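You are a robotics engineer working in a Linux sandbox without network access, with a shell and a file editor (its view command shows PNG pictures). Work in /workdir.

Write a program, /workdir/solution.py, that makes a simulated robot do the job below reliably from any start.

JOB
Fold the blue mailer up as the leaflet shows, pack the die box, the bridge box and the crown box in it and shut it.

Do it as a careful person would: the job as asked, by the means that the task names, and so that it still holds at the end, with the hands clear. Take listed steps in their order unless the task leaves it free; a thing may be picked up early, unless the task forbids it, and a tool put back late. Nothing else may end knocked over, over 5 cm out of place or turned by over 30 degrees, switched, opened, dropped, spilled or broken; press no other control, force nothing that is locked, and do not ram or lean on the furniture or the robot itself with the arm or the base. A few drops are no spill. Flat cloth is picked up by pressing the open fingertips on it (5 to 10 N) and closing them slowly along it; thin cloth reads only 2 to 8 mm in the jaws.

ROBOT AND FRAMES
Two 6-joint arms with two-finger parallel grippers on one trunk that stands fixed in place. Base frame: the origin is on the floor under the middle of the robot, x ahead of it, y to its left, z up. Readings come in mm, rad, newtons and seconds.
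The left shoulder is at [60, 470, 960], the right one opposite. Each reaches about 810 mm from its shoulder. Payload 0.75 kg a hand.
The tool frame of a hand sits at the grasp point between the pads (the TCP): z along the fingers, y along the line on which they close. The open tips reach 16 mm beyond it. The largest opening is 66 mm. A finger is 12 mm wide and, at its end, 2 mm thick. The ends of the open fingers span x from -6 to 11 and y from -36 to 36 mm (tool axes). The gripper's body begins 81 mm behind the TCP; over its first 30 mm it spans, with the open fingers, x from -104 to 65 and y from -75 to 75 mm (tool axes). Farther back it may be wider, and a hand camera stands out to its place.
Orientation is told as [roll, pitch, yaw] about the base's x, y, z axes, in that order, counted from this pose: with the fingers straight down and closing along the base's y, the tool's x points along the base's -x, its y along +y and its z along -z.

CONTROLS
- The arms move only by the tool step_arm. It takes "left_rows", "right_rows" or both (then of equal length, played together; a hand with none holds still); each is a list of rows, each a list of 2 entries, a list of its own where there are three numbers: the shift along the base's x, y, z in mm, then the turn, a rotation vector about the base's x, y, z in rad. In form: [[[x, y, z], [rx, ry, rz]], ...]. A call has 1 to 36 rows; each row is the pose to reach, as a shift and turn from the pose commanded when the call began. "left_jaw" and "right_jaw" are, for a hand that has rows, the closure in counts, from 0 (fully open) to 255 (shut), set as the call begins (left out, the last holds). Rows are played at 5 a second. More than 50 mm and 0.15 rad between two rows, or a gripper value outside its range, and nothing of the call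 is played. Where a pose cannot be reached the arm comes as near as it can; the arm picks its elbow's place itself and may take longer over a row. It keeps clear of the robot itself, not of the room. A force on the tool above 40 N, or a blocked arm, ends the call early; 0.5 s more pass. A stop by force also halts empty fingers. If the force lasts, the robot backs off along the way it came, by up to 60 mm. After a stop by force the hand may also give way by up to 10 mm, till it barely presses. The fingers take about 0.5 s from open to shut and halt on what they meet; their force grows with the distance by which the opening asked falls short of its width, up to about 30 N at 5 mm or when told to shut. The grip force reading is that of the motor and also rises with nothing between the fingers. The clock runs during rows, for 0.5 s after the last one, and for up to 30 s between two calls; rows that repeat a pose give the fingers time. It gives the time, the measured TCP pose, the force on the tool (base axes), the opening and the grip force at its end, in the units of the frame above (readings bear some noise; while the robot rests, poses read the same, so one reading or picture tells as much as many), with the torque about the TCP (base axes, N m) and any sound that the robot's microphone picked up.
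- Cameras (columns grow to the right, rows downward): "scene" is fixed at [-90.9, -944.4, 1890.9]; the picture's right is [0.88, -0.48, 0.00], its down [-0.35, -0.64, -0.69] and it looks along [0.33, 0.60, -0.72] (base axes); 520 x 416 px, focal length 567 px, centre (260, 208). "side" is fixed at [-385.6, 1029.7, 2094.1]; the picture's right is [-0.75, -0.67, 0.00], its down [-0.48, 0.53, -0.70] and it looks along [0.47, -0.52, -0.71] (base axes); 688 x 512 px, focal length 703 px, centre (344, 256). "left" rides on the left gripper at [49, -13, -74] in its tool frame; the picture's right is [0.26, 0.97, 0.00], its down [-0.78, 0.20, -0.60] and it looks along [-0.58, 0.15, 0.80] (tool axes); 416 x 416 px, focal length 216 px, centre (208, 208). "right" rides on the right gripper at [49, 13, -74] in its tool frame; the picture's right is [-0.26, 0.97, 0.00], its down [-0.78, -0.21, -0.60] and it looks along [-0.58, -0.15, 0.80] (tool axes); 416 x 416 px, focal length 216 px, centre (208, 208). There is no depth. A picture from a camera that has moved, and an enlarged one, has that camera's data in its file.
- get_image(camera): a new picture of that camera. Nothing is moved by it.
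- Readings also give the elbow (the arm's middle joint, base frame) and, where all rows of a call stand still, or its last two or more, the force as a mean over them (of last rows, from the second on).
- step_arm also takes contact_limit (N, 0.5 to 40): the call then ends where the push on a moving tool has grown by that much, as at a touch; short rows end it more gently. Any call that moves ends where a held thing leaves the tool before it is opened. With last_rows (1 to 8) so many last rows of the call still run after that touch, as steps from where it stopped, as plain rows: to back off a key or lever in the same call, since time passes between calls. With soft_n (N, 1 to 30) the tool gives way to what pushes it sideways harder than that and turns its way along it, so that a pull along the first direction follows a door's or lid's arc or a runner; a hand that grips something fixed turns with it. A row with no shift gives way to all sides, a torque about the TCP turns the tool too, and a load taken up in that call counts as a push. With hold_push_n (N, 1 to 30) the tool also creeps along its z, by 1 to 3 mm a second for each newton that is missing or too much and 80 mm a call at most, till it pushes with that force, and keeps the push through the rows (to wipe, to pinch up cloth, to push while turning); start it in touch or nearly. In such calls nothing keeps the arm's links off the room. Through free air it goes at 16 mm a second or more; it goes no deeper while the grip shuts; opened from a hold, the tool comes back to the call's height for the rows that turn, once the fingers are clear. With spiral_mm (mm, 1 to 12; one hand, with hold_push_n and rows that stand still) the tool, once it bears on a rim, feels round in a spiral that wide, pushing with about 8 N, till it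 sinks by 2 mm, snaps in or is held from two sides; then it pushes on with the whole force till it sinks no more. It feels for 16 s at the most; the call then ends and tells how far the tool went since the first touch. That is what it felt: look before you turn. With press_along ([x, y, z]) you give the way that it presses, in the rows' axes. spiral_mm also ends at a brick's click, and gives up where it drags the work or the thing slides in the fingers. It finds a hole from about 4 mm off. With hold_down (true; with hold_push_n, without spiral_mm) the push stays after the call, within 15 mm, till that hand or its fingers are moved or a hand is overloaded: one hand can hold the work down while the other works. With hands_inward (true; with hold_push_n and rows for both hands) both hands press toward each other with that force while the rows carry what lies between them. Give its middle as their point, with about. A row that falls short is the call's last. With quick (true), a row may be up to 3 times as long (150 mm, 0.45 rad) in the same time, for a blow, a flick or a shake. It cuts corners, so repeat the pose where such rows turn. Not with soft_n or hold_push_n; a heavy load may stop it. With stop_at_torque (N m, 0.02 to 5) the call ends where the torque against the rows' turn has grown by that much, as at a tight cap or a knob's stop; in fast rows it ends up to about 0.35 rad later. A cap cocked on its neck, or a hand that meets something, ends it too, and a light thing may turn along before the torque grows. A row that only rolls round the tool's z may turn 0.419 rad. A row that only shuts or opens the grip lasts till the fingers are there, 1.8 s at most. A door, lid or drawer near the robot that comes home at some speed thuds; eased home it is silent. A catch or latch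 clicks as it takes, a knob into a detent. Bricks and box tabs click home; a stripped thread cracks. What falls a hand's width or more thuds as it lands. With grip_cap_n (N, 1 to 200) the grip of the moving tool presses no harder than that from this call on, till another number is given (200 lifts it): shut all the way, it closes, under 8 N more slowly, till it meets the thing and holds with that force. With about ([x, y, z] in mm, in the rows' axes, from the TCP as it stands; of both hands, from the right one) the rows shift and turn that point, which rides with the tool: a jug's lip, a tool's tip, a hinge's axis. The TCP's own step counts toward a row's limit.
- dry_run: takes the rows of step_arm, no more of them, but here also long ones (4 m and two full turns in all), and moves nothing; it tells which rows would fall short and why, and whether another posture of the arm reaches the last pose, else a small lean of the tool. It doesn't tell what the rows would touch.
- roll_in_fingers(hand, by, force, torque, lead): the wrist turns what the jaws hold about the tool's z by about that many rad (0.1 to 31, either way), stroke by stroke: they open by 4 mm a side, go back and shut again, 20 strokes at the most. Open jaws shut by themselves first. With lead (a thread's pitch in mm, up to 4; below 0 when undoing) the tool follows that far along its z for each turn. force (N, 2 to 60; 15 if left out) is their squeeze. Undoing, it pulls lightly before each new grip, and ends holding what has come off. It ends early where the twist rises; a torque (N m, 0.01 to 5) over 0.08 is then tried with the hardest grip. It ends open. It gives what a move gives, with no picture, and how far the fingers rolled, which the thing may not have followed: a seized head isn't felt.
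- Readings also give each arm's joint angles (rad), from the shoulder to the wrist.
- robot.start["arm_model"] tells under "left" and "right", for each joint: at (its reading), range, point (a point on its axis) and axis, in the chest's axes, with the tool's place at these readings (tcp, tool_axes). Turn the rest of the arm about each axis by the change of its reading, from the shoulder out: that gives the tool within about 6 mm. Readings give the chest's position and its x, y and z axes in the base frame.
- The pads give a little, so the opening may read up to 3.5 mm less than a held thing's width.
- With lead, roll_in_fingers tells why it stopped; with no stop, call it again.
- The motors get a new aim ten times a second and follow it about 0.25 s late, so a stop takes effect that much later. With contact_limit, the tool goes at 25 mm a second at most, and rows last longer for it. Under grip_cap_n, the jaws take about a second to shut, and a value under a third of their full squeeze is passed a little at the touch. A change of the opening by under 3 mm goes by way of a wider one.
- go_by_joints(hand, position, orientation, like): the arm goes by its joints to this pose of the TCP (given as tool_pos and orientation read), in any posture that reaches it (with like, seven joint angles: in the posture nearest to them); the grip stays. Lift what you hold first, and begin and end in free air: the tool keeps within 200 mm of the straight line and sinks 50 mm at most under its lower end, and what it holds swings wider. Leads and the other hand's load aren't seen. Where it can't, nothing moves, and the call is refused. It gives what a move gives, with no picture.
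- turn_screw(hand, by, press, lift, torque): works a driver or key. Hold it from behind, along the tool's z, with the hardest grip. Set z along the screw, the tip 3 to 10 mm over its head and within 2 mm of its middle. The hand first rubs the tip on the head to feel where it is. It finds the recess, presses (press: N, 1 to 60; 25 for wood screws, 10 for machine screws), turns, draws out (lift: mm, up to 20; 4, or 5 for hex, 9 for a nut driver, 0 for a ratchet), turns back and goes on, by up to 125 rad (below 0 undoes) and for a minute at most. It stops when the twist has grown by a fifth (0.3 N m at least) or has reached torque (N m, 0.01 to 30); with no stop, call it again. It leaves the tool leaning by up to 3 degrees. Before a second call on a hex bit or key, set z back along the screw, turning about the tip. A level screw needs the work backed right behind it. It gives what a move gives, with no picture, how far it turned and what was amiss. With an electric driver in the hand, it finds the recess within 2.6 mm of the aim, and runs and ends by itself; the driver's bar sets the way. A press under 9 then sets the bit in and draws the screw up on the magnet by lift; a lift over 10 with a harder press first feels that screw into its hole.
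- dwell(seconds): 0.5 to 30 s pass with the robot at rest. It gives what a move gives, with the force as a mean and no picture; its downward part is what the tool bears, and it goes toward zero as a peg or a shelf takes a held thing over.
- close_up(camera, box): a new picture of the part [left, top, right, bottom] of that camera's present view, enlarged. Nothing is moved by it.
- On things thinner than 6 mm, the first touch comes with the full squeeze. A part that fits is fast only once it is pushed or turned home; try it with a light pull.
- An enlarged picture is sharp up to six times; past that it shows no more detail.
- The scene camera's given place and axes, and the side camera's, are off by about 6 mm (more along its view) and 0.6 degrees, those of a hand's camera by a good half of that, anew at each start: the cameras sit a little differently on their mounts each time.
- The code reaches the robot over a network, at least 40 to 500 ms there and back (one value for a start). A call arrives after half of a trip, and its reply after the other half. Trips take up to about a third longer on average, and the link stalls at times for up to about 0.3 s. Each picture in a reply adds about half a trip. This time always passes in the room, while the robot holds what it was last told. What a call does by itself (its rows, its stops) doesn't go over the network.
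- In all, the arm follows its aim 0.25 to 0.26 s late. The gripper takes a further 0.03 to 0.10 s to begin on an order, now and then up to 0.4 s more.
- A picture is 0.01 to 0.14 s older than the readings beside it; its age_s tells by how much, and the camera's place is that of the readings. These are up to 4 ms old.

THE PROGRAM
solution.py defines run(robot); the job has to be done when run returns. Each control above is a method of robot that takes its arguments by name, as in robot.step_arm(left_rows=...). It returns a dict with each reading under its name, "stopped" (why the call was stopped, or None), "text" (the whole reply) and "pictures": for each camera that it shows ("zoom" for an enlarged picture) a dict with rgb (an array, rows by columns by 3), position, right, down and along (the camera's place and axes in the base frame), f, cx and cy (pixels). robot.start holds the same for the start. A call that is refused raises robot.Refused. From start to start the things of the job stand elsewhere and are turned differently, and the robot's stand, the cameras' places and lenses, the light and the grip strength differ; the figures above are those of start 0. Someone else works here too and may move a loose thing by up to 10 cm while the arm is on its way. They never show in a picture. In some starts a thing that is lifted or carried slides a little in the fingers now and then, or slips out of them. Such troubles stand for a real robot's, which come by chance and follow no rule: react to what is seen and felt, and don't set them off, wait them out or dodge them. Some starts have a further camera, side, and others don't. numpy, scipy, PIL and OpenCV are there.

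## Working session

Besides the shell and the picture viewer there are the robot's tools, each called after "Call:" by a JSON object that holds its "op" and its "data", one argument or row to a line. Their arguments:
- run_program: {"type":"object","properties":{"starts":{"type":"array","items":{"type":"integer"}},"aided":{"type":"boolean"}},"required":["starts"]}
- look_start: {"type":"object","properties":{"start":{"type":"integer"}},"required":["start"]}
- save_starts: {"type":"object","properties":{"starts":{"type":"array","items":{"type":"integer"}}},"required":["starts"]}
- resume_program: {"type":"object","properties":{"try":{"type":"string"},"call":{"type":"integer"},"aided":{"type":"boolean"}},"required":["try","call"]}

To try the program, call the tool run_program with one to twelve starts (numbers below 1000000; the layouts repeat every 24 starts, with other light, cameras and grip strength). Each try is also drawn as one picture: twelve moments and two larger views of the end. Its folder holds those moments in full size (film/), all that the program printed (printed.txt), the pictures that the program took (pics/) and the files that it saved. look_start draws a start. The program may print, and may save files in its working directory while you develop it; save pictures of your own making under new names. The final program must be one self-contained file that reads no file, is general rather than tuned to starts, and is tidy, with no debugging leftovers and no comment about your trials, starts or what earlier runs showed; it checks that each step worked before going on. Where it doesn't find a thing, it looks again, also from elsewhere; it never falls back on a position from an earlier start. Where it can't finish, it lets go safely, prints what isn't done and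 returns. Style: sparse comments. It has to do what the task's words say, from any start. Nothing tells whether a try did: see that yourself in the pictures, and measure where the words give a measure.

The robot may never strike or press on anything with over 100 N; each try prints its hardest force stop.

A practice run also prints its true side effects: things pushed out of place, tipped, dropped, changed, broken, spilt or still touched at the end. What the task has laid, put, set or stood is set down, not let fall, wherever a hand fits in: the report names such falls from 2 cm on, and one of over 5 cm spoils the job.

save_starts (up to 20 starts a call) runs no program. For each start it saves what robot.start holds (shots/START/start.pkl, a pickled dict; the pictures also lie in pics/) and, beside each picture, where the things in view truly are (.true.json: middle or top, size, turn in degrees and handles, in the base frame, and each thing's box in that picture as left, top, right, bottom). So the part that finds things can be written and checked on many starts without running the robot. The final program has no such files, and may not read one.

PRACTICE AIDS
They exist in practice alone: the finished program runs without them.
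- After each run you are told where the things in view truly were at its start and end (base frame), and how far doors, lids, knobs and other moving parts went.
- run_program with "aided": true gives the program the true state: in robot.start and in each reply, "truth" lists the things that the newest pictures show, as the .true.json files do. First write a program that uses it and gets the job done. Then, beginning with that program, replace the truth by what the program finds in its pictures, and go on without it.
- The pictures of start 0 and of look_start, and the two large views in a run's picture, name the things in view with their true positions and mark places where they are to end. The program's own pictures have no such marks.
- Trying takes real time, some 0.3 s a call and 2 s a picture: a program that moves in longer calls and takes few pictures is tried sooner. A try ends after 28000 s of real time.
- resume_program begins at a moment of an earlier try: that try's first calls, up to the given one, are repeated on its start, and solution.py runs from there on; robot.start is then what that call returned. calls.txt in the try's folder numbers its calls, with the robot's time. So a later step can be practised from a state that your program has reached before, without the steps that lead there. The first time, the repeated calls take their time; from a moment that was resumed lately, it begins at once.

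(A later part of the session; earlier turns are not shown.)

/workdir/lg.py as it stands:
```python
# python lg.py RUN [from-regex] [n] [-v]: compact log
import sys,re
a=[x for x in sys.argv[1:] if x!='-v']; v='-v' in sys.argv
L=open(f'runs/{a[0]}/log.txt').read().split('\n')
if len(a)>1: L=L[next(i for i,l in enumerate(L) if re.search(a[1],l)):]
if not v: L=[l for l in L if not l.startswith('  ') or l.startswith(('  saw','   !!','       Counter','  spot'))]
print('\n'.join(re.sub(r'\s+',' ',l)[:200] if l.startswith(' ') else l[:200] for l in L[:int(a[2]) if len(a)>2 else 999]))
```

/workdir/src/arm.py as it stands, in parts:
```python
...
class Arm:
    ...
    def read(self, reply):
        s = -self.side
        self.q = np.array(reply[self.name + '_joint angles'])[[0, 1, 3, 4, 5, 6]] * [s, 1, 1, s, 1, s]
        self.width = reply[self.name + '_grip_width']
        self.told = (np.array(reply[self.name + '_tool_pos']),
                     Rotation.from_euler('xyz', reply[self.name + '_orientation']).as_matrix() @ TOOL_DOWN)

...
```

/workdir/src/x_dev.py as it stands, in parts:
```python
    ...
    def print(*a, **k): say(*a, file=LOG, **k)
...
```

```bash
cd /workdir; for r in runs/11[0-6]_*; do [ -f $r/log.txt ] && awk -v r=$(basename $r) '/^  saw/{if(f){print r, prev, "|", ch, "|", $0; f=0}; prev=$5" "$6" "$7" "$8} /^fold the front wall/{f=1; ch=""} f&&/other at/{sub(/.*other at/,""); ch=$0}' $r/log.txt; done | sed -E 's/ +/ /g; s/saw z[0-9]+ #[0-9]+ t[0-9]+//; s/ x\[[^]]*\] gap [0-9]+//; s/e\[[^]]*\] [-0-9.]+ [0-9.]+//; s/_start/:/' | cut -c1-150 | tail -52
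```

```text
110:28 [418.6 144.1] 12.4 e[ | [ 20. -135. 5.3] z[0.16, 0.75, -0.64] |  [421. 144.3] 11.3  fr=70(68)
110:29 [404.9 152. ] 6.9 | |  [404.8 151.9] 6.9  fr=13(18)
110:29 [405. 150.6] 8.0 e[-0. | |  [405. 150.7] 8.0  fr=14(18)
110:29 [413.9 151.8] 7.8 e[-0.1 | [ 20. -135. 5.3] z[0.09, 0.76, -0.64] |  [422.4 152.3] 4.9  fr=68(65)
110:3 [421. 155.] 13.7 e[ | [ 20. -135. 5.3] z[0.18, 0.75, -0.64] |  [447.4 157.9] 4.5  fr=39
110:3 [407.7 151.5] 8.0 e[-0.3 | [ 20. -135. 5.3] z[0.08, 0.76, -0.64] |  [407.9 151.9] 7.9  fr=71
110:33 [403.6 149.8] 8.4 e[-5.4 | |  [403.1 150.1] 8.4 
110:33 [405.1 150.2] 7.9 e[-4.9 | [ 20. -135. 5.3] z[0.08, 0.76, -0.64] |  [410.8 150.9] 5.9  fr=69(66)
110:7 [406.2 149.5] 8.0 e[-6.8 | |  [406. 149.3] 8.0 
110:7 [403.5 150.1] 7.6 e[-6.5 | |  [403.3 150. ] 7.6 
110:7 [412.4 152.7] 7.8 e[-6.6 | [ 20. -135. 8.8] z[0.08, 0.7, -0.71] |  [410. 158.2] 7.0  fr=87(16)
110:7 [416.3 153. ] 7.9 | [ 20. -135. 4.7] z[0.07, 0.64, -0.77] |  [414.4 151.7] 7.8  fr=88(37) ba=-3(1)
110:7 [414.8 150.7] 8.0 e[-6.2 | [ 20. -135. 4.7] z[0.08, 0.64, -0.77] |  [426.4 150.2] 4.4  fr=65(63)
114:10 [411.2 143.8] 5.7 e[-0.8 | [ 20. -135. 8.8] z[0.05, 0.71, -0.71] |  [416.3 144.2] 4.1  fr=68(65)
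114:11 [420.4 147.2] 2.0 e[ | [ 40. -75. 5.] z[-0.02, 0.71, -0.71] |  [420. 148.2] 2.4  fr=29(14)
114:11 [420. 148.2] 2.4 e[ | [ 40. -75. 5.] z[-0.01, 0.71, -0.71] |  [423. 149.2] 1.4  fr=70(68)
114:13 [405.9 149.9] 9.5 e[-5.1 | [ 20. -135. 5.3] z[0.11, 0.76, -0.64] |  [410.4 150.9] 8.0  fr=69(66)
114:16 [409.3 146.2] 8.7 e[-3.7 | [ 20. -135. 8.8] z[0.09, 0.7, -0.71] |  [412.7 149. ] 7.6  fr=70
114:17 [404.8 149.5] 5.3 e[-3.2 | |  [404.8 149.2] 5.3 
114:17 [412.4 152.1] 7.9 e[-3.6 | [ 20. -135. 5.3] z[0.09, 0.76, -0.64] |  [438.7 152.8] -0.9  fr=40
114:17 [413.9 151.3] 7.7 e[-3.1 | [ 20. -135. 4.7] z[0.07, 0.64, -0.77] |  [420.2 152.5] 5.9  fr=70(68)
114:18 [410.1 148.7] 5.1 e[-2.9 | [ 20. -135. 5.] z[0.04, 0.71, -0.71] |  [417.2 149.5] 3.4  fr=69(66)
114:20 [407. 150.1] 8.0 e[-2. | |  [407. 150.3] 8.0 
114:20 [412.6 151.7] 7.7 e[-1.4 | [ 20. -135. 8.8] z[0.08, 0.7, -0.71] |  [414.1 151.6] 7.2  fr=70(68)
114:22 [411.3 152.6] 9.3 e[ | [ 20. -135. 5.3] z[0.1, 0.76, -0.64] |  [416. 152.4] 7.8  fr=69(67)
114:23 [411.6 146.5] 10.1 e[-0.4 | [ 20. -135. 5.3] z[0.12, 0.76, -0.64] |  [415.3 147. ] 8.7  fr=70(68)
114:24 [410.1 150.8] 7.4 e[ | [ 20. -135. 5.] z[0.07, 0.7, -0.71] |  [411.1 152.1] 7.0  fr=70(67)
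114:27 [412.7 148.7] 2.9 e[ | [ 45. -60. 9.4] z[-0.02, 0.77, -0.64] |  [423.8 151.2] -3.2  fr=66(64)
114:31 [406.8 150.7] 8.1 e[-6.2 | [ 20. -135. 4.7] z[0.07, 0.64, -0.77] |  [421.5 151.7] 3.3  fr=61
114:31 [421.5 151.7] 3.3 e[-6.5 | [ 30. -110. 5.3] z[0.01, 0.77, -0.64] |  [421.8 151.7] 3.3  fr=46
114:31 [421.8 151.7] 3.3 e[-6.2 | [ 30. -110. 5.3] z[0.01, 0.77, -0.64] |  [421.5 151.5] 3.3  fr=71
116:10 [416. 145.7] 10.9 e[ | [ 20. -135. 5.] z[0.13, 0.7, -0.71] |  [415.8 145.2] 10.9  fr=70(68)
116:11 [418.6 146.8] 9.0 e[ | [ 20. -135. 5.] z[0.1, 0.7, -0.71] |  [420.9 150.5] 8.6  fr=70(67)
116:17 [404.8 149.4] 6.3 e[-3.2 | |  [404.8 149.9] 6.3 
116:17 [411.9 152.1] 7.8 e[-3.1 | [ 20. -135. 5.3] z[0.08, 0.76, -0.64] |  [439. 152.3] -1.3  fr=40
116:17 [417.2 151. ] 8.1 | [ 20. -135. 4.7] z[0.08, 0.64, -0.77] |  [421.7 153.4] 6.8  fr=71
116:25 [415.8 146.2] 11.6 e[ | [ 20. -135. 5.] z[0.14, 0.69, -0.71] |  [422.2 148.4] 9.8  fr=68(65)
116:27 [406.6 151.9] 7.8 e[ | |  [406.4 152. ] 7.8 
116:27 [411. 153.7] 8.0 e[ | [ 20. -135. 8.8] z[0.08, 0.7, -0.71] |  [407.5 147.3] 9.8  fr=84(32) lfe=38(0)
116:27 [415.9 151. ] 7.8 | [ 20. -135. 5.] z[0.08, 0.7, -0.71] |  [416.8 146.5] 9.7  fr=93(31)
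116:27 [415. 153.2] 7.8 e[ | [ 20. -135. 4.7] z[0.07, 0.64, -0.77] |  [416.6 153.7] 7.9  fr=32(13)
116:27 [416.6 153.7] 7.9 e[ | [ 20. -135. 5.] z[0.08, 0.7, -0.71] |  [422.1 151.8] 4.7  fr=76(37)
116:27 [415.2 152.7] 8.0 e[ | [ 20. -135. 4.7] z[0.07, 0.64, -0.77] |  [420.4 151.2] 5.1  fr=81(39)
116:31 [421.9 148.6] 9.7 e[-6.1 | [ 20. -135. 5.] z[0.11, 0.7, -0.71] |  [436.7 147.2] 4.3  fr=59(38)
116:31 [405.8 150.4] 8.1 e[-6.2 | [ 20. -135. 4.7] z[0.07, 0.64, -0.77] |  [412.8 151.1] 6.2  fr=69(66)
116:38 [407.9 150.2] 8.3 e[-2.1 | [ 20. -135. 5.3] z[0.09, 0.76, -0.64] |  [416.5 151. ] 5.3  fr=68(65)
116:43 [410.5 155.7] 11.0 e[ | [ 20. -135. 5.3] z[0.13, 0.76, -0.64] |  [416.2 156.2] 9.1  fr=69(66)
116:45 [406.6 149.7] 9.8 e[-0.4 | [ 20. -135. 5.3] z[0.11, 0.76, -0.64] |  [413.2 149.9] 7.6  fr=70(67)
116:48 [417.5 148.6] 8.5 e[ | [ 20. -135. 4.7] z[0.09, 0.64, -0.77] |  [428.4 152.4] 5.5  fr=60
116:48 [416. 149.2] 7.9 e[ | [ 20. -135. 4.7] z[0.08, 0.64, -0.77] |  [418.1 150.5] 7.9  fr=70(67)
116:51 [418.9 154.5] 11.4 e[-0.1 | [ 20. -135. 5.] z[0.13, 0.69, -0.71] |  [424.9 155.5] 9.9  fr=32(10)
116:51 [424.9 155.5] 9.9 e[-0.1 | [ 20. -135. 5.] z[0.11, 0.7, -0.71] |  [436.5 156.2] 6.2  fr=70(64)
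```

```bash
cd /workdir; cat > t50.py <<'E'
import re,glob,collections
res=collections.defaultdict(list)
for f in sorted(glob.glob('runs/11[0-9]_*/log.txt')):
    L=open(f).read().split('\n'); step=None
    for l in L:
        if l and not l.startswith(' '): step=l; sh=None
        if l.startswith('  shut #'):
            m=re.search(r'e\[(.*?)\].* w([\d.]+) \[.*\] +(\S+)',l); 
            if m: sh=(float(m[2]),m[3],float(m[1].split()[2]))
        if l.startswith('  half #') and sh:
            a=l.split()[-1]
            if sh[1]!='None' and float(sh[1])<4 and a!='None': res[step].append((sh[0],sh[2],round(float(a))))
for k,v in res.items():
    print(k); print('  ok ',' '.join(f'{w}' for w,z,a in sorted(v) if a>8)); print('  bad',' '.join(f'{w}/{z}' for w,z,a in sorted(v) if a<=8))
E
python t50.py; grep -h -A9 "^fold the right side" runs/116_start{10,51}/log.txt | grep -v "z\[" | sed -E 's/ +/ /g' | cut -c1-130 | head -40
```

```text
raise the left back ear
  ok  53.3 53.4 53.5 53.5 53.7 53.7 54.0 54.0 54.3 54.5 54.5 54.6 54.6 54.8 54.8 54.9 55.0 55.1 55.1 55.3 55.4 55.5 55.5 55.7 55.8 55.8 55.8 55.9 56.0 56.0 56.1 56.5 56.8 57.1
  bad 
raise the left inner wall
  ok  58.3 59.0 59.8 60.0 60.0 60.0 60.0 60.2 60.2 60.3 60.3 60.4 60.4 60.4 60.5 60.5 60.6 60.8 60.9 61.2 61.2 61.2 61.3 61.4 61.4 61.6 61.7 61.9 61.9 62.1 62.2 62.3 62.7
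  bad 
raise the front wall
  ok  60.4 60.7 61.1 61.1 61.2 61.5 61.6 61.6 61.7 61.7 62.0 62.0 62.1 62.1 62.2 62.3 62.4 62.5 62.5 62.5 62.6 62.6 62.6 62.8 62.8 62.9 63.0 63.2 63.4 63.5 63.9 64.1 64.1
  bad 59.5/-0.2 60.5/0.5 60.5/3.3 60.7/1.0 60.9/-0.8 61.6/3.1 61.8/-0.9 61.9/2.9 62.0/-0.7
fold the right side
 tipped #361 at[ -17.5 -209. 68. ] e[-0.1 1.2 -0.3] F[ 5. 5. -6.] w66.0 [364.0, 123.0, 751.0] 0.3 0.3 0.6
 under #364 at[ -6.9 -153.6 73.8] e[ 1.1 -4.2 -2.8] F[ 0. -2. -6.] w66.0 [366.0, 127.0, 742.0] 25.9 10.9 10.0
 over #366 at[ -7.8 -83.7 118.3] e[ 0.2 -2.8 -1.3] F[ -7. -11. 1.] w20.3 [365.0, 126.0, 742.0] 83.0 6.5 5.7
 over #368 at[ -5.5 -49.3 108.8] e[ 2.5 -2.7 2.2] F[ -8. -14. 3.] w22.8 [365.0, 126.0, 741.0] 90.7 26.9 11.9
 over #370 at[ -5.9 -31.2 78.8] e[2.1 0.3 4. ] F[ -7. -12. 3.] w19.2 [366.0, 126.0, 741.0] 90.2 72.6 12.5
 over #372 at[ -6.7 -30.2 67. ] e[1.3 2.8 6.3] F[2. 3. 4.] w19.2 [366.0, 126.0, 741.0] 90.0 86.6 11.8
 over #374 at[ -7.5 -34.5 54.7] e[0.5 4.7 6.9] F[1. 5. 6.] w18.9 [365.0, 126.0, 742.0] 89.9 88.9 28.4
 over #376 at[ -8.8 -39.9 50.3] e[-0.8 8.4 11.6] F[ 9. 15. -3.] w18.5 [365.0, 126.0, 742.0] 89.7 89.1 37.0
--
fold the right side
 tipped #451 at[ -7. -209.8 66.5] e[ 1. -1. 0.2] F[ 7. 5. -5.] w65.7 [386.0, 119.0, 752.0] 0.4 0.4 0.6
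 under #454 at[ -7.4 -152.4 71.4] e[ 0.6 -2.2 -1.1] F[ 1. -1. -6.] w65.7 [386.0, 120.0, 742.0] 27.2 10.7 9.7
 over #456 at[ -8.3 -82.7 116.3] e[-0.3 -2.1 -1.6] F[ -9. -12. -0.] w20.0 [386.0, 120.0, 742.0] 83.4 6.7 5.9
 over #458 at[ -5.5 -51. 108.2] e[ 2.5 -4.8 3.2] F[-11. -16. 4.] w21.8 [386.0, 120.0, 741.0] 90.9 24.4 11.2
 over #460 at[ -4.1 -30.5 80.1] e[3.9 0.7 7. ] F[-4. -8. 5.] w20.1 [389.0, 123.0, 741.0] 89.3 69.6 12.4
 over #462 at[ -5.5 -30.5 65.6] e[2.5 2.2 6.6] F[1. 2. 5.] w20.1 [389.0, 123.0, 741.0] 89.2 86.8 14.8
 over #464 at[ -7.1 -34.4 54.4] e[0.9 4.5 8.2] F[10. 15. -2.] w19.7 [389.0, 123.0, 741.0] 89.0 87.9 30.4
 over #466 at[ -8.3 -41.1 46.9] e[-0.3 6.9 9.8] F[10. 15. -2.] w19.4 [389.0, 123.0, 741.0] 88.6 88.3 44.8
--
fold the right side
 resync right [1.1 0.1 0.9 0.1]
 tipped #476 at[ -16. -138.4 153.1] e[ 1.4 -0.3 -0.3] F[ 7. 9. -2.] w65.8 [386.0, 121.0, 752.0] 36.7 37.9 15.9
 under #479 at[ -7.7 -149.9 76.6] e[ 0.3 -0.5 0.1] F[-0. -1. -6.] w65.8 [386.0, 120.0, 742.0] 36.3 38.1 15.9
 over #481 at[ -7.4 -81.9 119.1] e[ 0.6 -1. -0.5] F[ -7. -10. 1.] w20.0 [386.0, 120.0, 742.0] 57.3 48.1 18.8
 over #483 at[ -9.3 -47. 106.4] e[-1.3 -0.4 -0.3] F[ -9. -12. 2.] w19.9 [386.0, 120.0, 742.0] None None 20.5
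 over #485 at[ -9. -31.9 75. ] e[-1. -0.4 0.2] F[ -8. -10. 2.] w19.9 [386.0, 120.0, 742.0] 48.1 None 20.5
 over #487 at[ -9.6 -31.4 61.3] e[-1.6 1.6 0.7] F[0. 2. 3.] w19.9 [386.0, 119.0, 742.0] 47.9 48.3 20.5
 over #489 at[ -8.5 -37.4 50.1] e[-0.5 1.9 2.3] F[-0. 2. 4.] w19.9 [386.0, 119.0, 742.0] 38.1 57.3 22.8
--
fold the right side
 tipped #500 at[ -16.5 -137. 155. ] e[ 0.8 -0.2 1.2] F[ 7. 8. -2.] w65.8 [385.0, 120.0, 753.0] 36.7 38.7 16.3
 under #503 at[ -8.3 -149.8 75.7] e[-0.3 -0.5 -0.8] F[ 0. -0. -5.] w65.8 [385.0, 120.0, 742.0] 36.3 38.3 16.2
 over #505 at[ -7.3 -81.2 120. ] e[ 0.7 -0.2 0.4] F[ -7. -10. 0.] w19.9 [385.0, 120.0, 742.0] 56.2 48.6 19.0
 over #507 at[ -7.9 -48.1 106.1] e[ 0.1 -1.5 -0.5] F[ -8. -11. 1.] w19.8 [385.0, 120.0, 742.0] None 59.4 23.1
 over #509 at[ -7.2 -31.6 75.3] e[ 0.8 -0. 0.5] F[ -7. -11. 3.] w19.8 [385.0, 120.0, 742.0] 70.5 77.5 30.4
 over #511 at[ -9.1 -26.7 70. ] e[-1.1 6.3 9.3] F[1. 3. 7.] w19.2 [385.0, 120.0, 741.0] 68.1 73.8 35.9
 over #513 at[ -8. -25.5 67.1] e[ 0. 13.7 19.2] F[ 3. 8. 11.] w18.8 [385.0, 120.0, 741.0] 70.6 64.7 46.8
 over #515 at[ -9.1 -29.9 69.7] e[-1.1 18.4 30.9] F[ 6. 12. 7.] w18.8 [385.0, 120.0, 741.0] 66.2 63.5 49.0
```

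```bash
cd /workdir; grep -n "def unsure" -A8 src/vision.py; grep -n "def estimate" -A32 src/vision.py;  grep -n "def locate" -A26 src/*.py | cut -d- -f3- | head -40
```

```text
220:def unsure(shift=0.0, yaw=0.0, lift=0.0, tilt=0.0, creases=0.0, **named):
221-    """The sigma for fit, from mm and degrees."""
222-    sigma = np.r_[shift, shift, lift, np.radians([tilt, tilt, yaw]), np.full(len(NAMES) - 1, np.radians(creases))]
223-    for i, name in enumerate(NAMES):
224-        kind = name if isinstance(name, str) else name[0]
225-        if kind in named:
226-            sigma[5 + i] = np.radians(named[kind])
227-    return sigma
228-
200:def estimate(mailer, views, sigma):
201-    """Like fit, but creases that are very unsure are first tried over their whole range."""
202-    loose = np.r_[False, sigma[6:] > 0.07]
203-    fit(mailer, [copy.copy(view) for view in views], np.where(np.r_[[False] * 5, loose], 0, sigma),
204-        trust=1.0 - MOVES[:, loose].any(1))
205-    expected = mailer.angle.copy()
206-    for i in np.tile(np.flatnonzero(loose), 1 + (loose.sum() > 1)):
207-        offsets = np.arange(-3 * sigma[5 + i], 3 * sigma[5 + i], 0.05)
208-        offsets = offsets[(expected[i] + offsets > -0.15) | (expected[i] < -0.15)]
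209-        scores = []
210-        for offset in offsets:
211-            mailer.angle[i] = expected[i] + offset
212-            scores.append(agreement(mailer, views) - 1.5 * (offset / sigma[5 + i]) ** 2)
213-        mailer.angle[i] = expected[i] + offsets[np.argmax(scores)]
214-    fit(mailer, views, np.minimum(sigma, np.r_[3, 3, 3, np.full(len(NAMES) + 2, 0.04)]), reaches=(4, 3, 2, 1.5))
215-    # Pictures tell angles only to some degrees, so small departures from what was expected count for little.
216-    change = mailer.angle - expected
217-    mailer.angle = expected + change * np.clip(np.abs(change) / 0.2, 0.2, 1)
218-
219-
220-def unsure(shift=0.0, yaw=0.0, lift=0.0, tilt=0.0, creases=0.0, **named):
221-    """The sigma for fit, from mm and degrees."""
222-    sigma = np.r_[shift, shift, lift, np.radians([tilt, tilt, yaw]), np.full(len(NAMES) - 1, np.radians(creases))]
223-    for i, name in enumerate(NAMES):
224-        kind = name if isinstance(name, str) else name[0]
225-        if kind in named:
226-            sigma[5 + i] = np.radians(named[kind])
227-    return sigma
228-
229-
230-def locate(mailer, views, yaws, scale=4.0):
231-    """Searches the whole table for the mailer's silhouette; gives the best match and how well it matches."""
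232-    xs, ys = np.arange(-100, 1000, scale), np.arange(-600, 900, scale)
src/vision.py:230:def locate(mailer, views, yaws, scale=4.0):
    """Searches the whole table for the mailer's silhouette; gives the best match and how well it matches."""
    xs, ys = np.arange(-100, 1000, scale), np.arange(-600, 900, scale)
    grid = np.stack(np.broadcast_arrays(xs[:, None], ys, TABLE + CARD), -1)
    maps = []
    for view in views:
        px, c = view.project(grid)
        seen = view.within(px) & (c[..., 2] > 30)
        px = np.clip(px, -5, 2000)
        blue, hidden = view.sample(view.tint, px) > 0.25, view.sample(view.dark, px) > 0.5
        maps.append((seen * np.where(blue, 1, np.where(hidden, -0.1, -1))).astype(np.float32))
    half, best = int(330 / scale), (-1, mailer)
    for yaw in yaws:
        trial = mailer.copy()
        trial.R = turn([0, 0, yaw])
        Rs, ps = trial.frames()
        score, area = 0, 0
        for view, seen in zip(views, maps):
            shape = np.zeros((2 * half + 1, 2 * half + 1), np.uint8)
            for R, p, outline in zip(Rs, ps, OUTLINE):
                d = p + outline @ R[:, :2].T - view.p
                flat = view.p + d * ((TABLE + CARD - view.p[2]) / np.minimum(d[:, 2:], -20)) - trial.p
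                cv2.fillConvexPoly(shape, np.round(flat[:, 1::-1] / scale + half).astype(np.int32), 1)
            rim = cv2.dilate(shape, np.ones((9, 9), np.uint8)) - shape
            score = score + cv2.filter2D(seen, -1, shape.astype(np.float32), borderType=cv2.BORDER_CONSTANT)
            score = score - cv2.filter2D(np.maximum(seen, 0), -1, rim.astype(np.float32), borderType=cv2.BORDER_CONSTANT)
            area += int(shape.sum())
```

```bash
cd /workdir; for f in runs/1[01][0-9]_*/log.txt; do awk -v r=$(basename $(dirname $f)) '/^[a-z]/&&!/^could/{s=$0} /!! [0-9]+ stopped/{print r, s, $0}' $f; done | sed -E 's/ +/ /g; s/stopped in row [0-9]+ //; s/array//g; s/the force on the tool passed its limit at/F/; s/; the commanded p?o?s?e?//' | cut -c1-170 | tail -50
```

```text
109_start15 lock the left side !! 284 (left hand): the held thing left the tool [([-0., -0., 2.]), ([3., 3., 1.])] []
109_start15 lock the right side !! 398 (right hand): the held thing left the tool[([ 1., 2., -0.]), ([ 0., 3., -1.])] []
109_start19 rock 54 !! 223 (left hand): F 40 [([-3., 3., 3.]), ([2., 2., 1.])] []
109_start21 rock 54 !! 255 (left hand): F 40 [([-5., 3., 2.]), ([ 1., -1., -1.])] []
109_start3 rock 54 !! 136 (left hand): the held thing left the tool [([ 0., -1., 1.]), ([-0., 0., 1.])] []
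109_start3 rock 54 !! 176 (left hand): F 40 [([ 5., -1., 3.]), ([-5., -9., -1.])] []
109_start3 rock 54 !! 189 (left hand): F 40 [([ 4., -1., 3.]), ([ 0., -1., -0.])] []
109_start3 rock 54 !! 236 (left hand): F 40 [([-2., 3., 3.]), ([ 2., 2., -0.])] []
109_start3 rock 54 !! 328 (left hand): F 40 [([-0., 2., 5.]), ([ 0., 0., -1.])] []
109_start3 rock 54 !! 342 (left hand): F 40 [([-3., 3., 4.]), ([ 0., -0., -0.])] []
109_start6 rock 54 !! 135 (left hand): the held thing left the tool [([-12., 7., 4.]), ([ 3., -1., 1.])] []
109_start6 rock 54 !! 217 (left hand): F 40 [([-2., 0., 1.]), ([1., 2., 1.])] []
109_start6 rock 54 !! 254 (left hand): F 40 [([-4., 1., 2.]), ([0., 0., 0.])] []
109_start6 rock 54 !! 273 (left hand): the held thing left the tool[([ 9., -5., -2.]), ([-1., 0., 1.])] []
109_start6 lock the right side !! 605 (right hand): the held thing left the tool[([ 1., -2., -0.]), ([ 1., 2., -1.])] []
109_start6 pack the crown box !! 725 (right hand): the held thing left the tool[([ 1., 0., -0.]), ([-7., -3., 0.])] []
109_start7 rock 54 !! 218 (left hand): the held thing left the tool [([ 7., -5., -2.]), ([ 1., 0., -0.])] []
109_start8 rock 54 !! 102 (left hand): F 40 [([ 3., -1., 4.]), ([2., 2., 0.])] []
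110_start1 raise the front wall !! 161 (left hand): the held thing left the tool[([ 1., -0., 2.]), ([0., 1., 1.])] []
110_start1 lock the left side !! 313 (left hand): the held thing left the tool [([-0., -0., -0.]), ([ 0., 2., -1.])] []
110_start19 lock the left side !! 406 (left hand): F 48 [([-0., 2., 0.]), ([4., 2., 0.])] []
110_start21 raise the left inner wall !! 195 (left hand): the held thing left the tool[([ 1., -2., 9.]), ([2., 4., 0.])] []
110_start21 lock the left side !! 361 (left hand): the held thing left the tool [([ 0., -0., -1.]), ([-3., -3., 1.])] []
110_start7 raise the left inner wall !! 130 (left hand): F 40 [([-2., 1., 11.]), ([1., 4., 1.])] []
110_start7 raise the front wall !! 176 (left hand): the held thing left the tool[([ 9., -5., 2.]), ([-1., -0., -0.])] []
114_start10 raise the front wall !! 152 (left hand): F 40 [([ 1., -1., 1.]), ([-1., 0., -0.])] []
114_start10 lock the right side !! 493 (right hand): the held thing left the tool[([-0., -2., 1.]), ([-3., -6., -1.])] []
114_start11 raise the left back ear !! 43 (left hand): the held thing left the tool[([-3., 3., 3.]), ([-2., -2., -1.])] []
114_start11 raise the left back ear !! 58 (left hand): the held thing left the tool[([ 10., -15., -0.]), ([2., 1., 0.])] []
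114_start11 raise the front wall !! 132 (left hand): the held thing left the tool[([ 8., -7., 1.]), ([ 1., -0., -1.])] []
114_start11 lock the right side !! 453 (right hand): the held thing left the tool[([-1., 2., 1.]), ([ 7., 10., -2.])] []
114_start20 raise the front wall !! 187 (left hand): the held thing left the tool[([ 8., -6., 2.]), ([-0., 0., -0.])] []
114_start20 lock the left side !! 400 (left hand): F 46 [([ 3., -1., -1.]), ([ 0., -2., -1.])] []
114_start20 lock the left side !! 408 (left hand): F 48 [([0., 1., 1.]), ([ 5., 2., -2.])] []
114_start27 raise the front wall !! 182 (left hand): F 40 [([1., 0., 1.]), ([2., 1., 1.])] []
114_start27 lock the left side !! 387 (left hand): the held thing left the tool [([-0., 0., -1.]), ([-4., -3., 0.])] []
114_start31 lock the left side !! 350 (left hand): the held thing left the tool [([-1., 2., 1.]), ([-4., -2., 0.])] []
116_start10 raise the front wall !! 120 (left hand): the held thing left the tool[([ 6., -2., 1.]), ([-0., 0., -0.])] []
116_start10 raise the front wall !! 136 (left hand): the held thing left the tool[([ 1., -0., 8.]), ([ 0., 1., -1.])] []
116_start10 lock the left side !! 289 (left hand): the held thing left the tool [([-0., 1., -3.]), ([-4., -2., 2.])] []
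116_start11 lock the left side !! 286 (left hand): the held thing left the tool [([-1., 1., -2.]), ([3., 2., 0.])] []
116_start11 lock the right side !! 400 (right hand): the held thing left the tool[([-1., 1., 1.]), ([ 4., 5., -2.])] []
116_start27 raise the front wall !! 269 (left hand): the held thing left the tool[([12., -8., -3.]), ([0., 2., 0.])] []
116_start27 fold the front wall !! 308 (left hand): F 40 [([-3., 3., 2.]), ([-2., -4., 2.])] []
116_start31 raise the front wall !! 145 (left hand): F 40 [([ 2., -5., 2.]), ([-1., -0., -0.])] []
116_start38 lock the left side !! 308 (left hand): the held thing left the tool [([-3., 4., 1.]), ([-2., -1., 1.])] []
116_start43 push the board aside !! 72 (right hand): F 44 [([3., 1., 0.]), ([ 6., 3., -2.])] []
116_start45 raise the front wall !! 187 (left hand): F 40 [([-2., 3., 1.]), ([2., 0., 0.])] []
116_start45 fold the right side !! 439 (right hand): F 40 [([-2., 2., 2.]), ([-2., -5., 1.])] []
116_start48 raise the front wall !! 173 (left hand): F 40 [([0., 0., 0.]), ([2., 3., 1.])] []
```

```bash
cd /workdir; for f in runs/11[0-9]_*/log.txt; do awk -v r=$(basename $(dirname $f)) '/^fold the right side/{if(!n++)f=1} f&&/^  saw/{print r, $0; f=0}' $f; done | sed -E 's/ +/ /g; s/saw.* 0\.[0-9][0-9]//; s/r[fb]e=[^ ]*//g;s/l[a-z]*=[^ ]*//g' | tr '\n' ';' | cut -c1-1800; echo; python lg.py 116_start48 'move the blank between' 30 -v | cut -c1-200; python lg.py 116_start30 'fold the left back ear' 8 -v | cut -c1-420
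```

```text
110_start1  ro=46? rt=45(50) ri=27(19);110_start19    ro=47? rt=45(51) ri=27(20);110_start21  ro=44? rt=45(50) ri=27(19);110_start26  ro=46? rt=45(50) ri=27(20);110_start28  ro=39? rt=44 ri=24(17);110_start29  ro=45? rt=45 ri=27(23);110_start33  ro=47? rt=45(47) ri=27(25);110_start7  ro=47? rt=45(47) ri=27(24);114_start10  ro=30? rt=37 ri=27(12);114_start11   ro=45? rt=45(49) ri=27(19);114_start13  ro=45? rt=45(49) ri=27(20);114_start16  ro=46? rt=45(50) ri=27(20);114_start17  ro=44? rt=45(49) ri=27(20);114_start18  ro=45? rt=45(49) ri=26(19);114_start20  ba=83?   ro=45? rt=45(51) ri=27(19);114_start22   ro=47? rt=45(50) ri=27(21);114_start23  ro=46? rt=45(50) ri=27(21);114_start24  ro=46? rt=45(50) ri=27(20);116_start10  ro=31? rt=38? ri=27(12);116_start11  ro=40? rt=40(44) ri=27(17);116_start17   ro=45? rt=45(51) ri=27(20);116_start25   ro=46? rt=45(50) ri=27(20);116_start31  ro=45? rt=45(49) ri=27(19);116_start38   ro=35? rt=41 ri=27(18);116_start43   ro=46? rt=45(51) ri=27(19);116_start45  ro=54(48) rt=15(32) ri=-1(-10);116_start51  ro=27? rt=45(38) ri=27(16);

move the blank between the hands
 saw z16 #302 t446 [380.4 118.2] 5.2 e[ 1.4 6.2 -3.5] 1.2 0.75
fold the back wall
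 Counter({'q2-': 4, "body ('front_ear', 1)": 3, "finger ('front_ear', 1)": 2, 'the table': 1})
 Counter({'q4-': 5, 'q2-': 4, 'q5+': 1})
 left z[-0.58, -0.14, -0.8]>[0.67, -0.14, -0.73] x[ 0.8 -0.1 -0.6] other at[ 15. -62. 5.3] z[0.24, 0.73, -0.64] x[-0.2 -0.6 -0.8] gap 38
 raised #314 at[35.3 89.4 48.4] e[-0.2 -1. 1.5] F[ 3. -1. 11.] w2.1 [377.0, 113.0, 741.0] 76.4 83.6 78.7
 saw z17 #320 t478 [378.3 119.4] 6.3 e[ 1.3 6.4 -0.5] 0.3 0.70 ba=78 lbe=80
 Counter({'q1+': 24})
could not fold the back wall: the hands cannot get at the back
 resync left [0.2 1. 1.1 1.5]
 guesses [1777, 1984]
 saw z18 #328 t490 [375.7 119.9] 6.3 e[ 2.7 -7.1 -31.5] 5.3 0.11 fr=81(64) ba=-1? lfe=81(67)
 guesses [757, 2317]
 saw z19 #328 t490 [366.4 136.1] 2.3 e[ -6.6 9.1 -31.5] 1.3 0.24 fr=81(64) lfe=81(67)
 guesses [1826, 1955]
 saw z20 #332 t503 [382.8 120.6] 8.2 e[ 9.8 -6.4 -31.5] 7.2 0.07 fr=82(64) lfe=81(67) rw=19?
 guesses [904, 2465]
 saw z21 #332 t503 [366.5 136.1] 2.3 e[ -6.5 9.1 -31.5] 1.3 0.24 fr=81(64) lfe=81(67) rw=3?
 guesses [1463, 1649]
 saw z22 #336 t517 [376.2 117.7] 6.0 e[ 3.2 -9.3 -31.5] 5.0 0.11 fr=81(64) ba=-1(34) lfe=81(67) rbe=-5(1) ro=4(0)
 guesses [605, 2137]
 saw z23 #336 t517 [366. 133.5] 2.1 e[ -7. 6.5 -31.5] 1.1 0.33 fr=81(64) ba=-0(34) lfe=81(67) rbe=2
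Traceback (most recent call last):
 File "solution.py", line 2536, in run
 b.work(); say('DONE', b.calls, round(time.process_time()), {k: n for k, n in b.tries.items() if n > 1})
 ~~~~~~^^
 File "solution.py", line 2343, in work
 self.advance(*step)
 ~~~~~~~~~~~~^^^^^^^
fold the left back ear
 left z[-0.0, -0.42, -0.91]>[-0.0, -0.42, -0.91] x[-1. 0. 0.] other at[ 0. -110. 4.4] z[0.5, 0.28, -0.82] x[-0.7 -0.4 -0.6] gap 110
 !! SHORT 126 {'right hand out of reach, approached as far as the arm can': 'row 7 (row 7: joint 2 at its end (1 is at the shoulder); short by 11.0 mm and 0.035 rad)'} [array([ 0.3, -0.2, -0.4]), arra
 Counter({'q5-': 1, 'gap380': 1})
could not fold the left back ear: a move was cut short: right hand out of reach, approached as far as the arm can
 saw z5 #132 t196 [427.5 201. ] 26.3 e[33.5 39. 0.5] 3.3 0.02 lbe=85(21)
 saw z6 #132 t196 [396.1 163. ] 22.2 e[2.1 1. 0.5] -0.8 0.89 lbe=22
fold the left back ear
```

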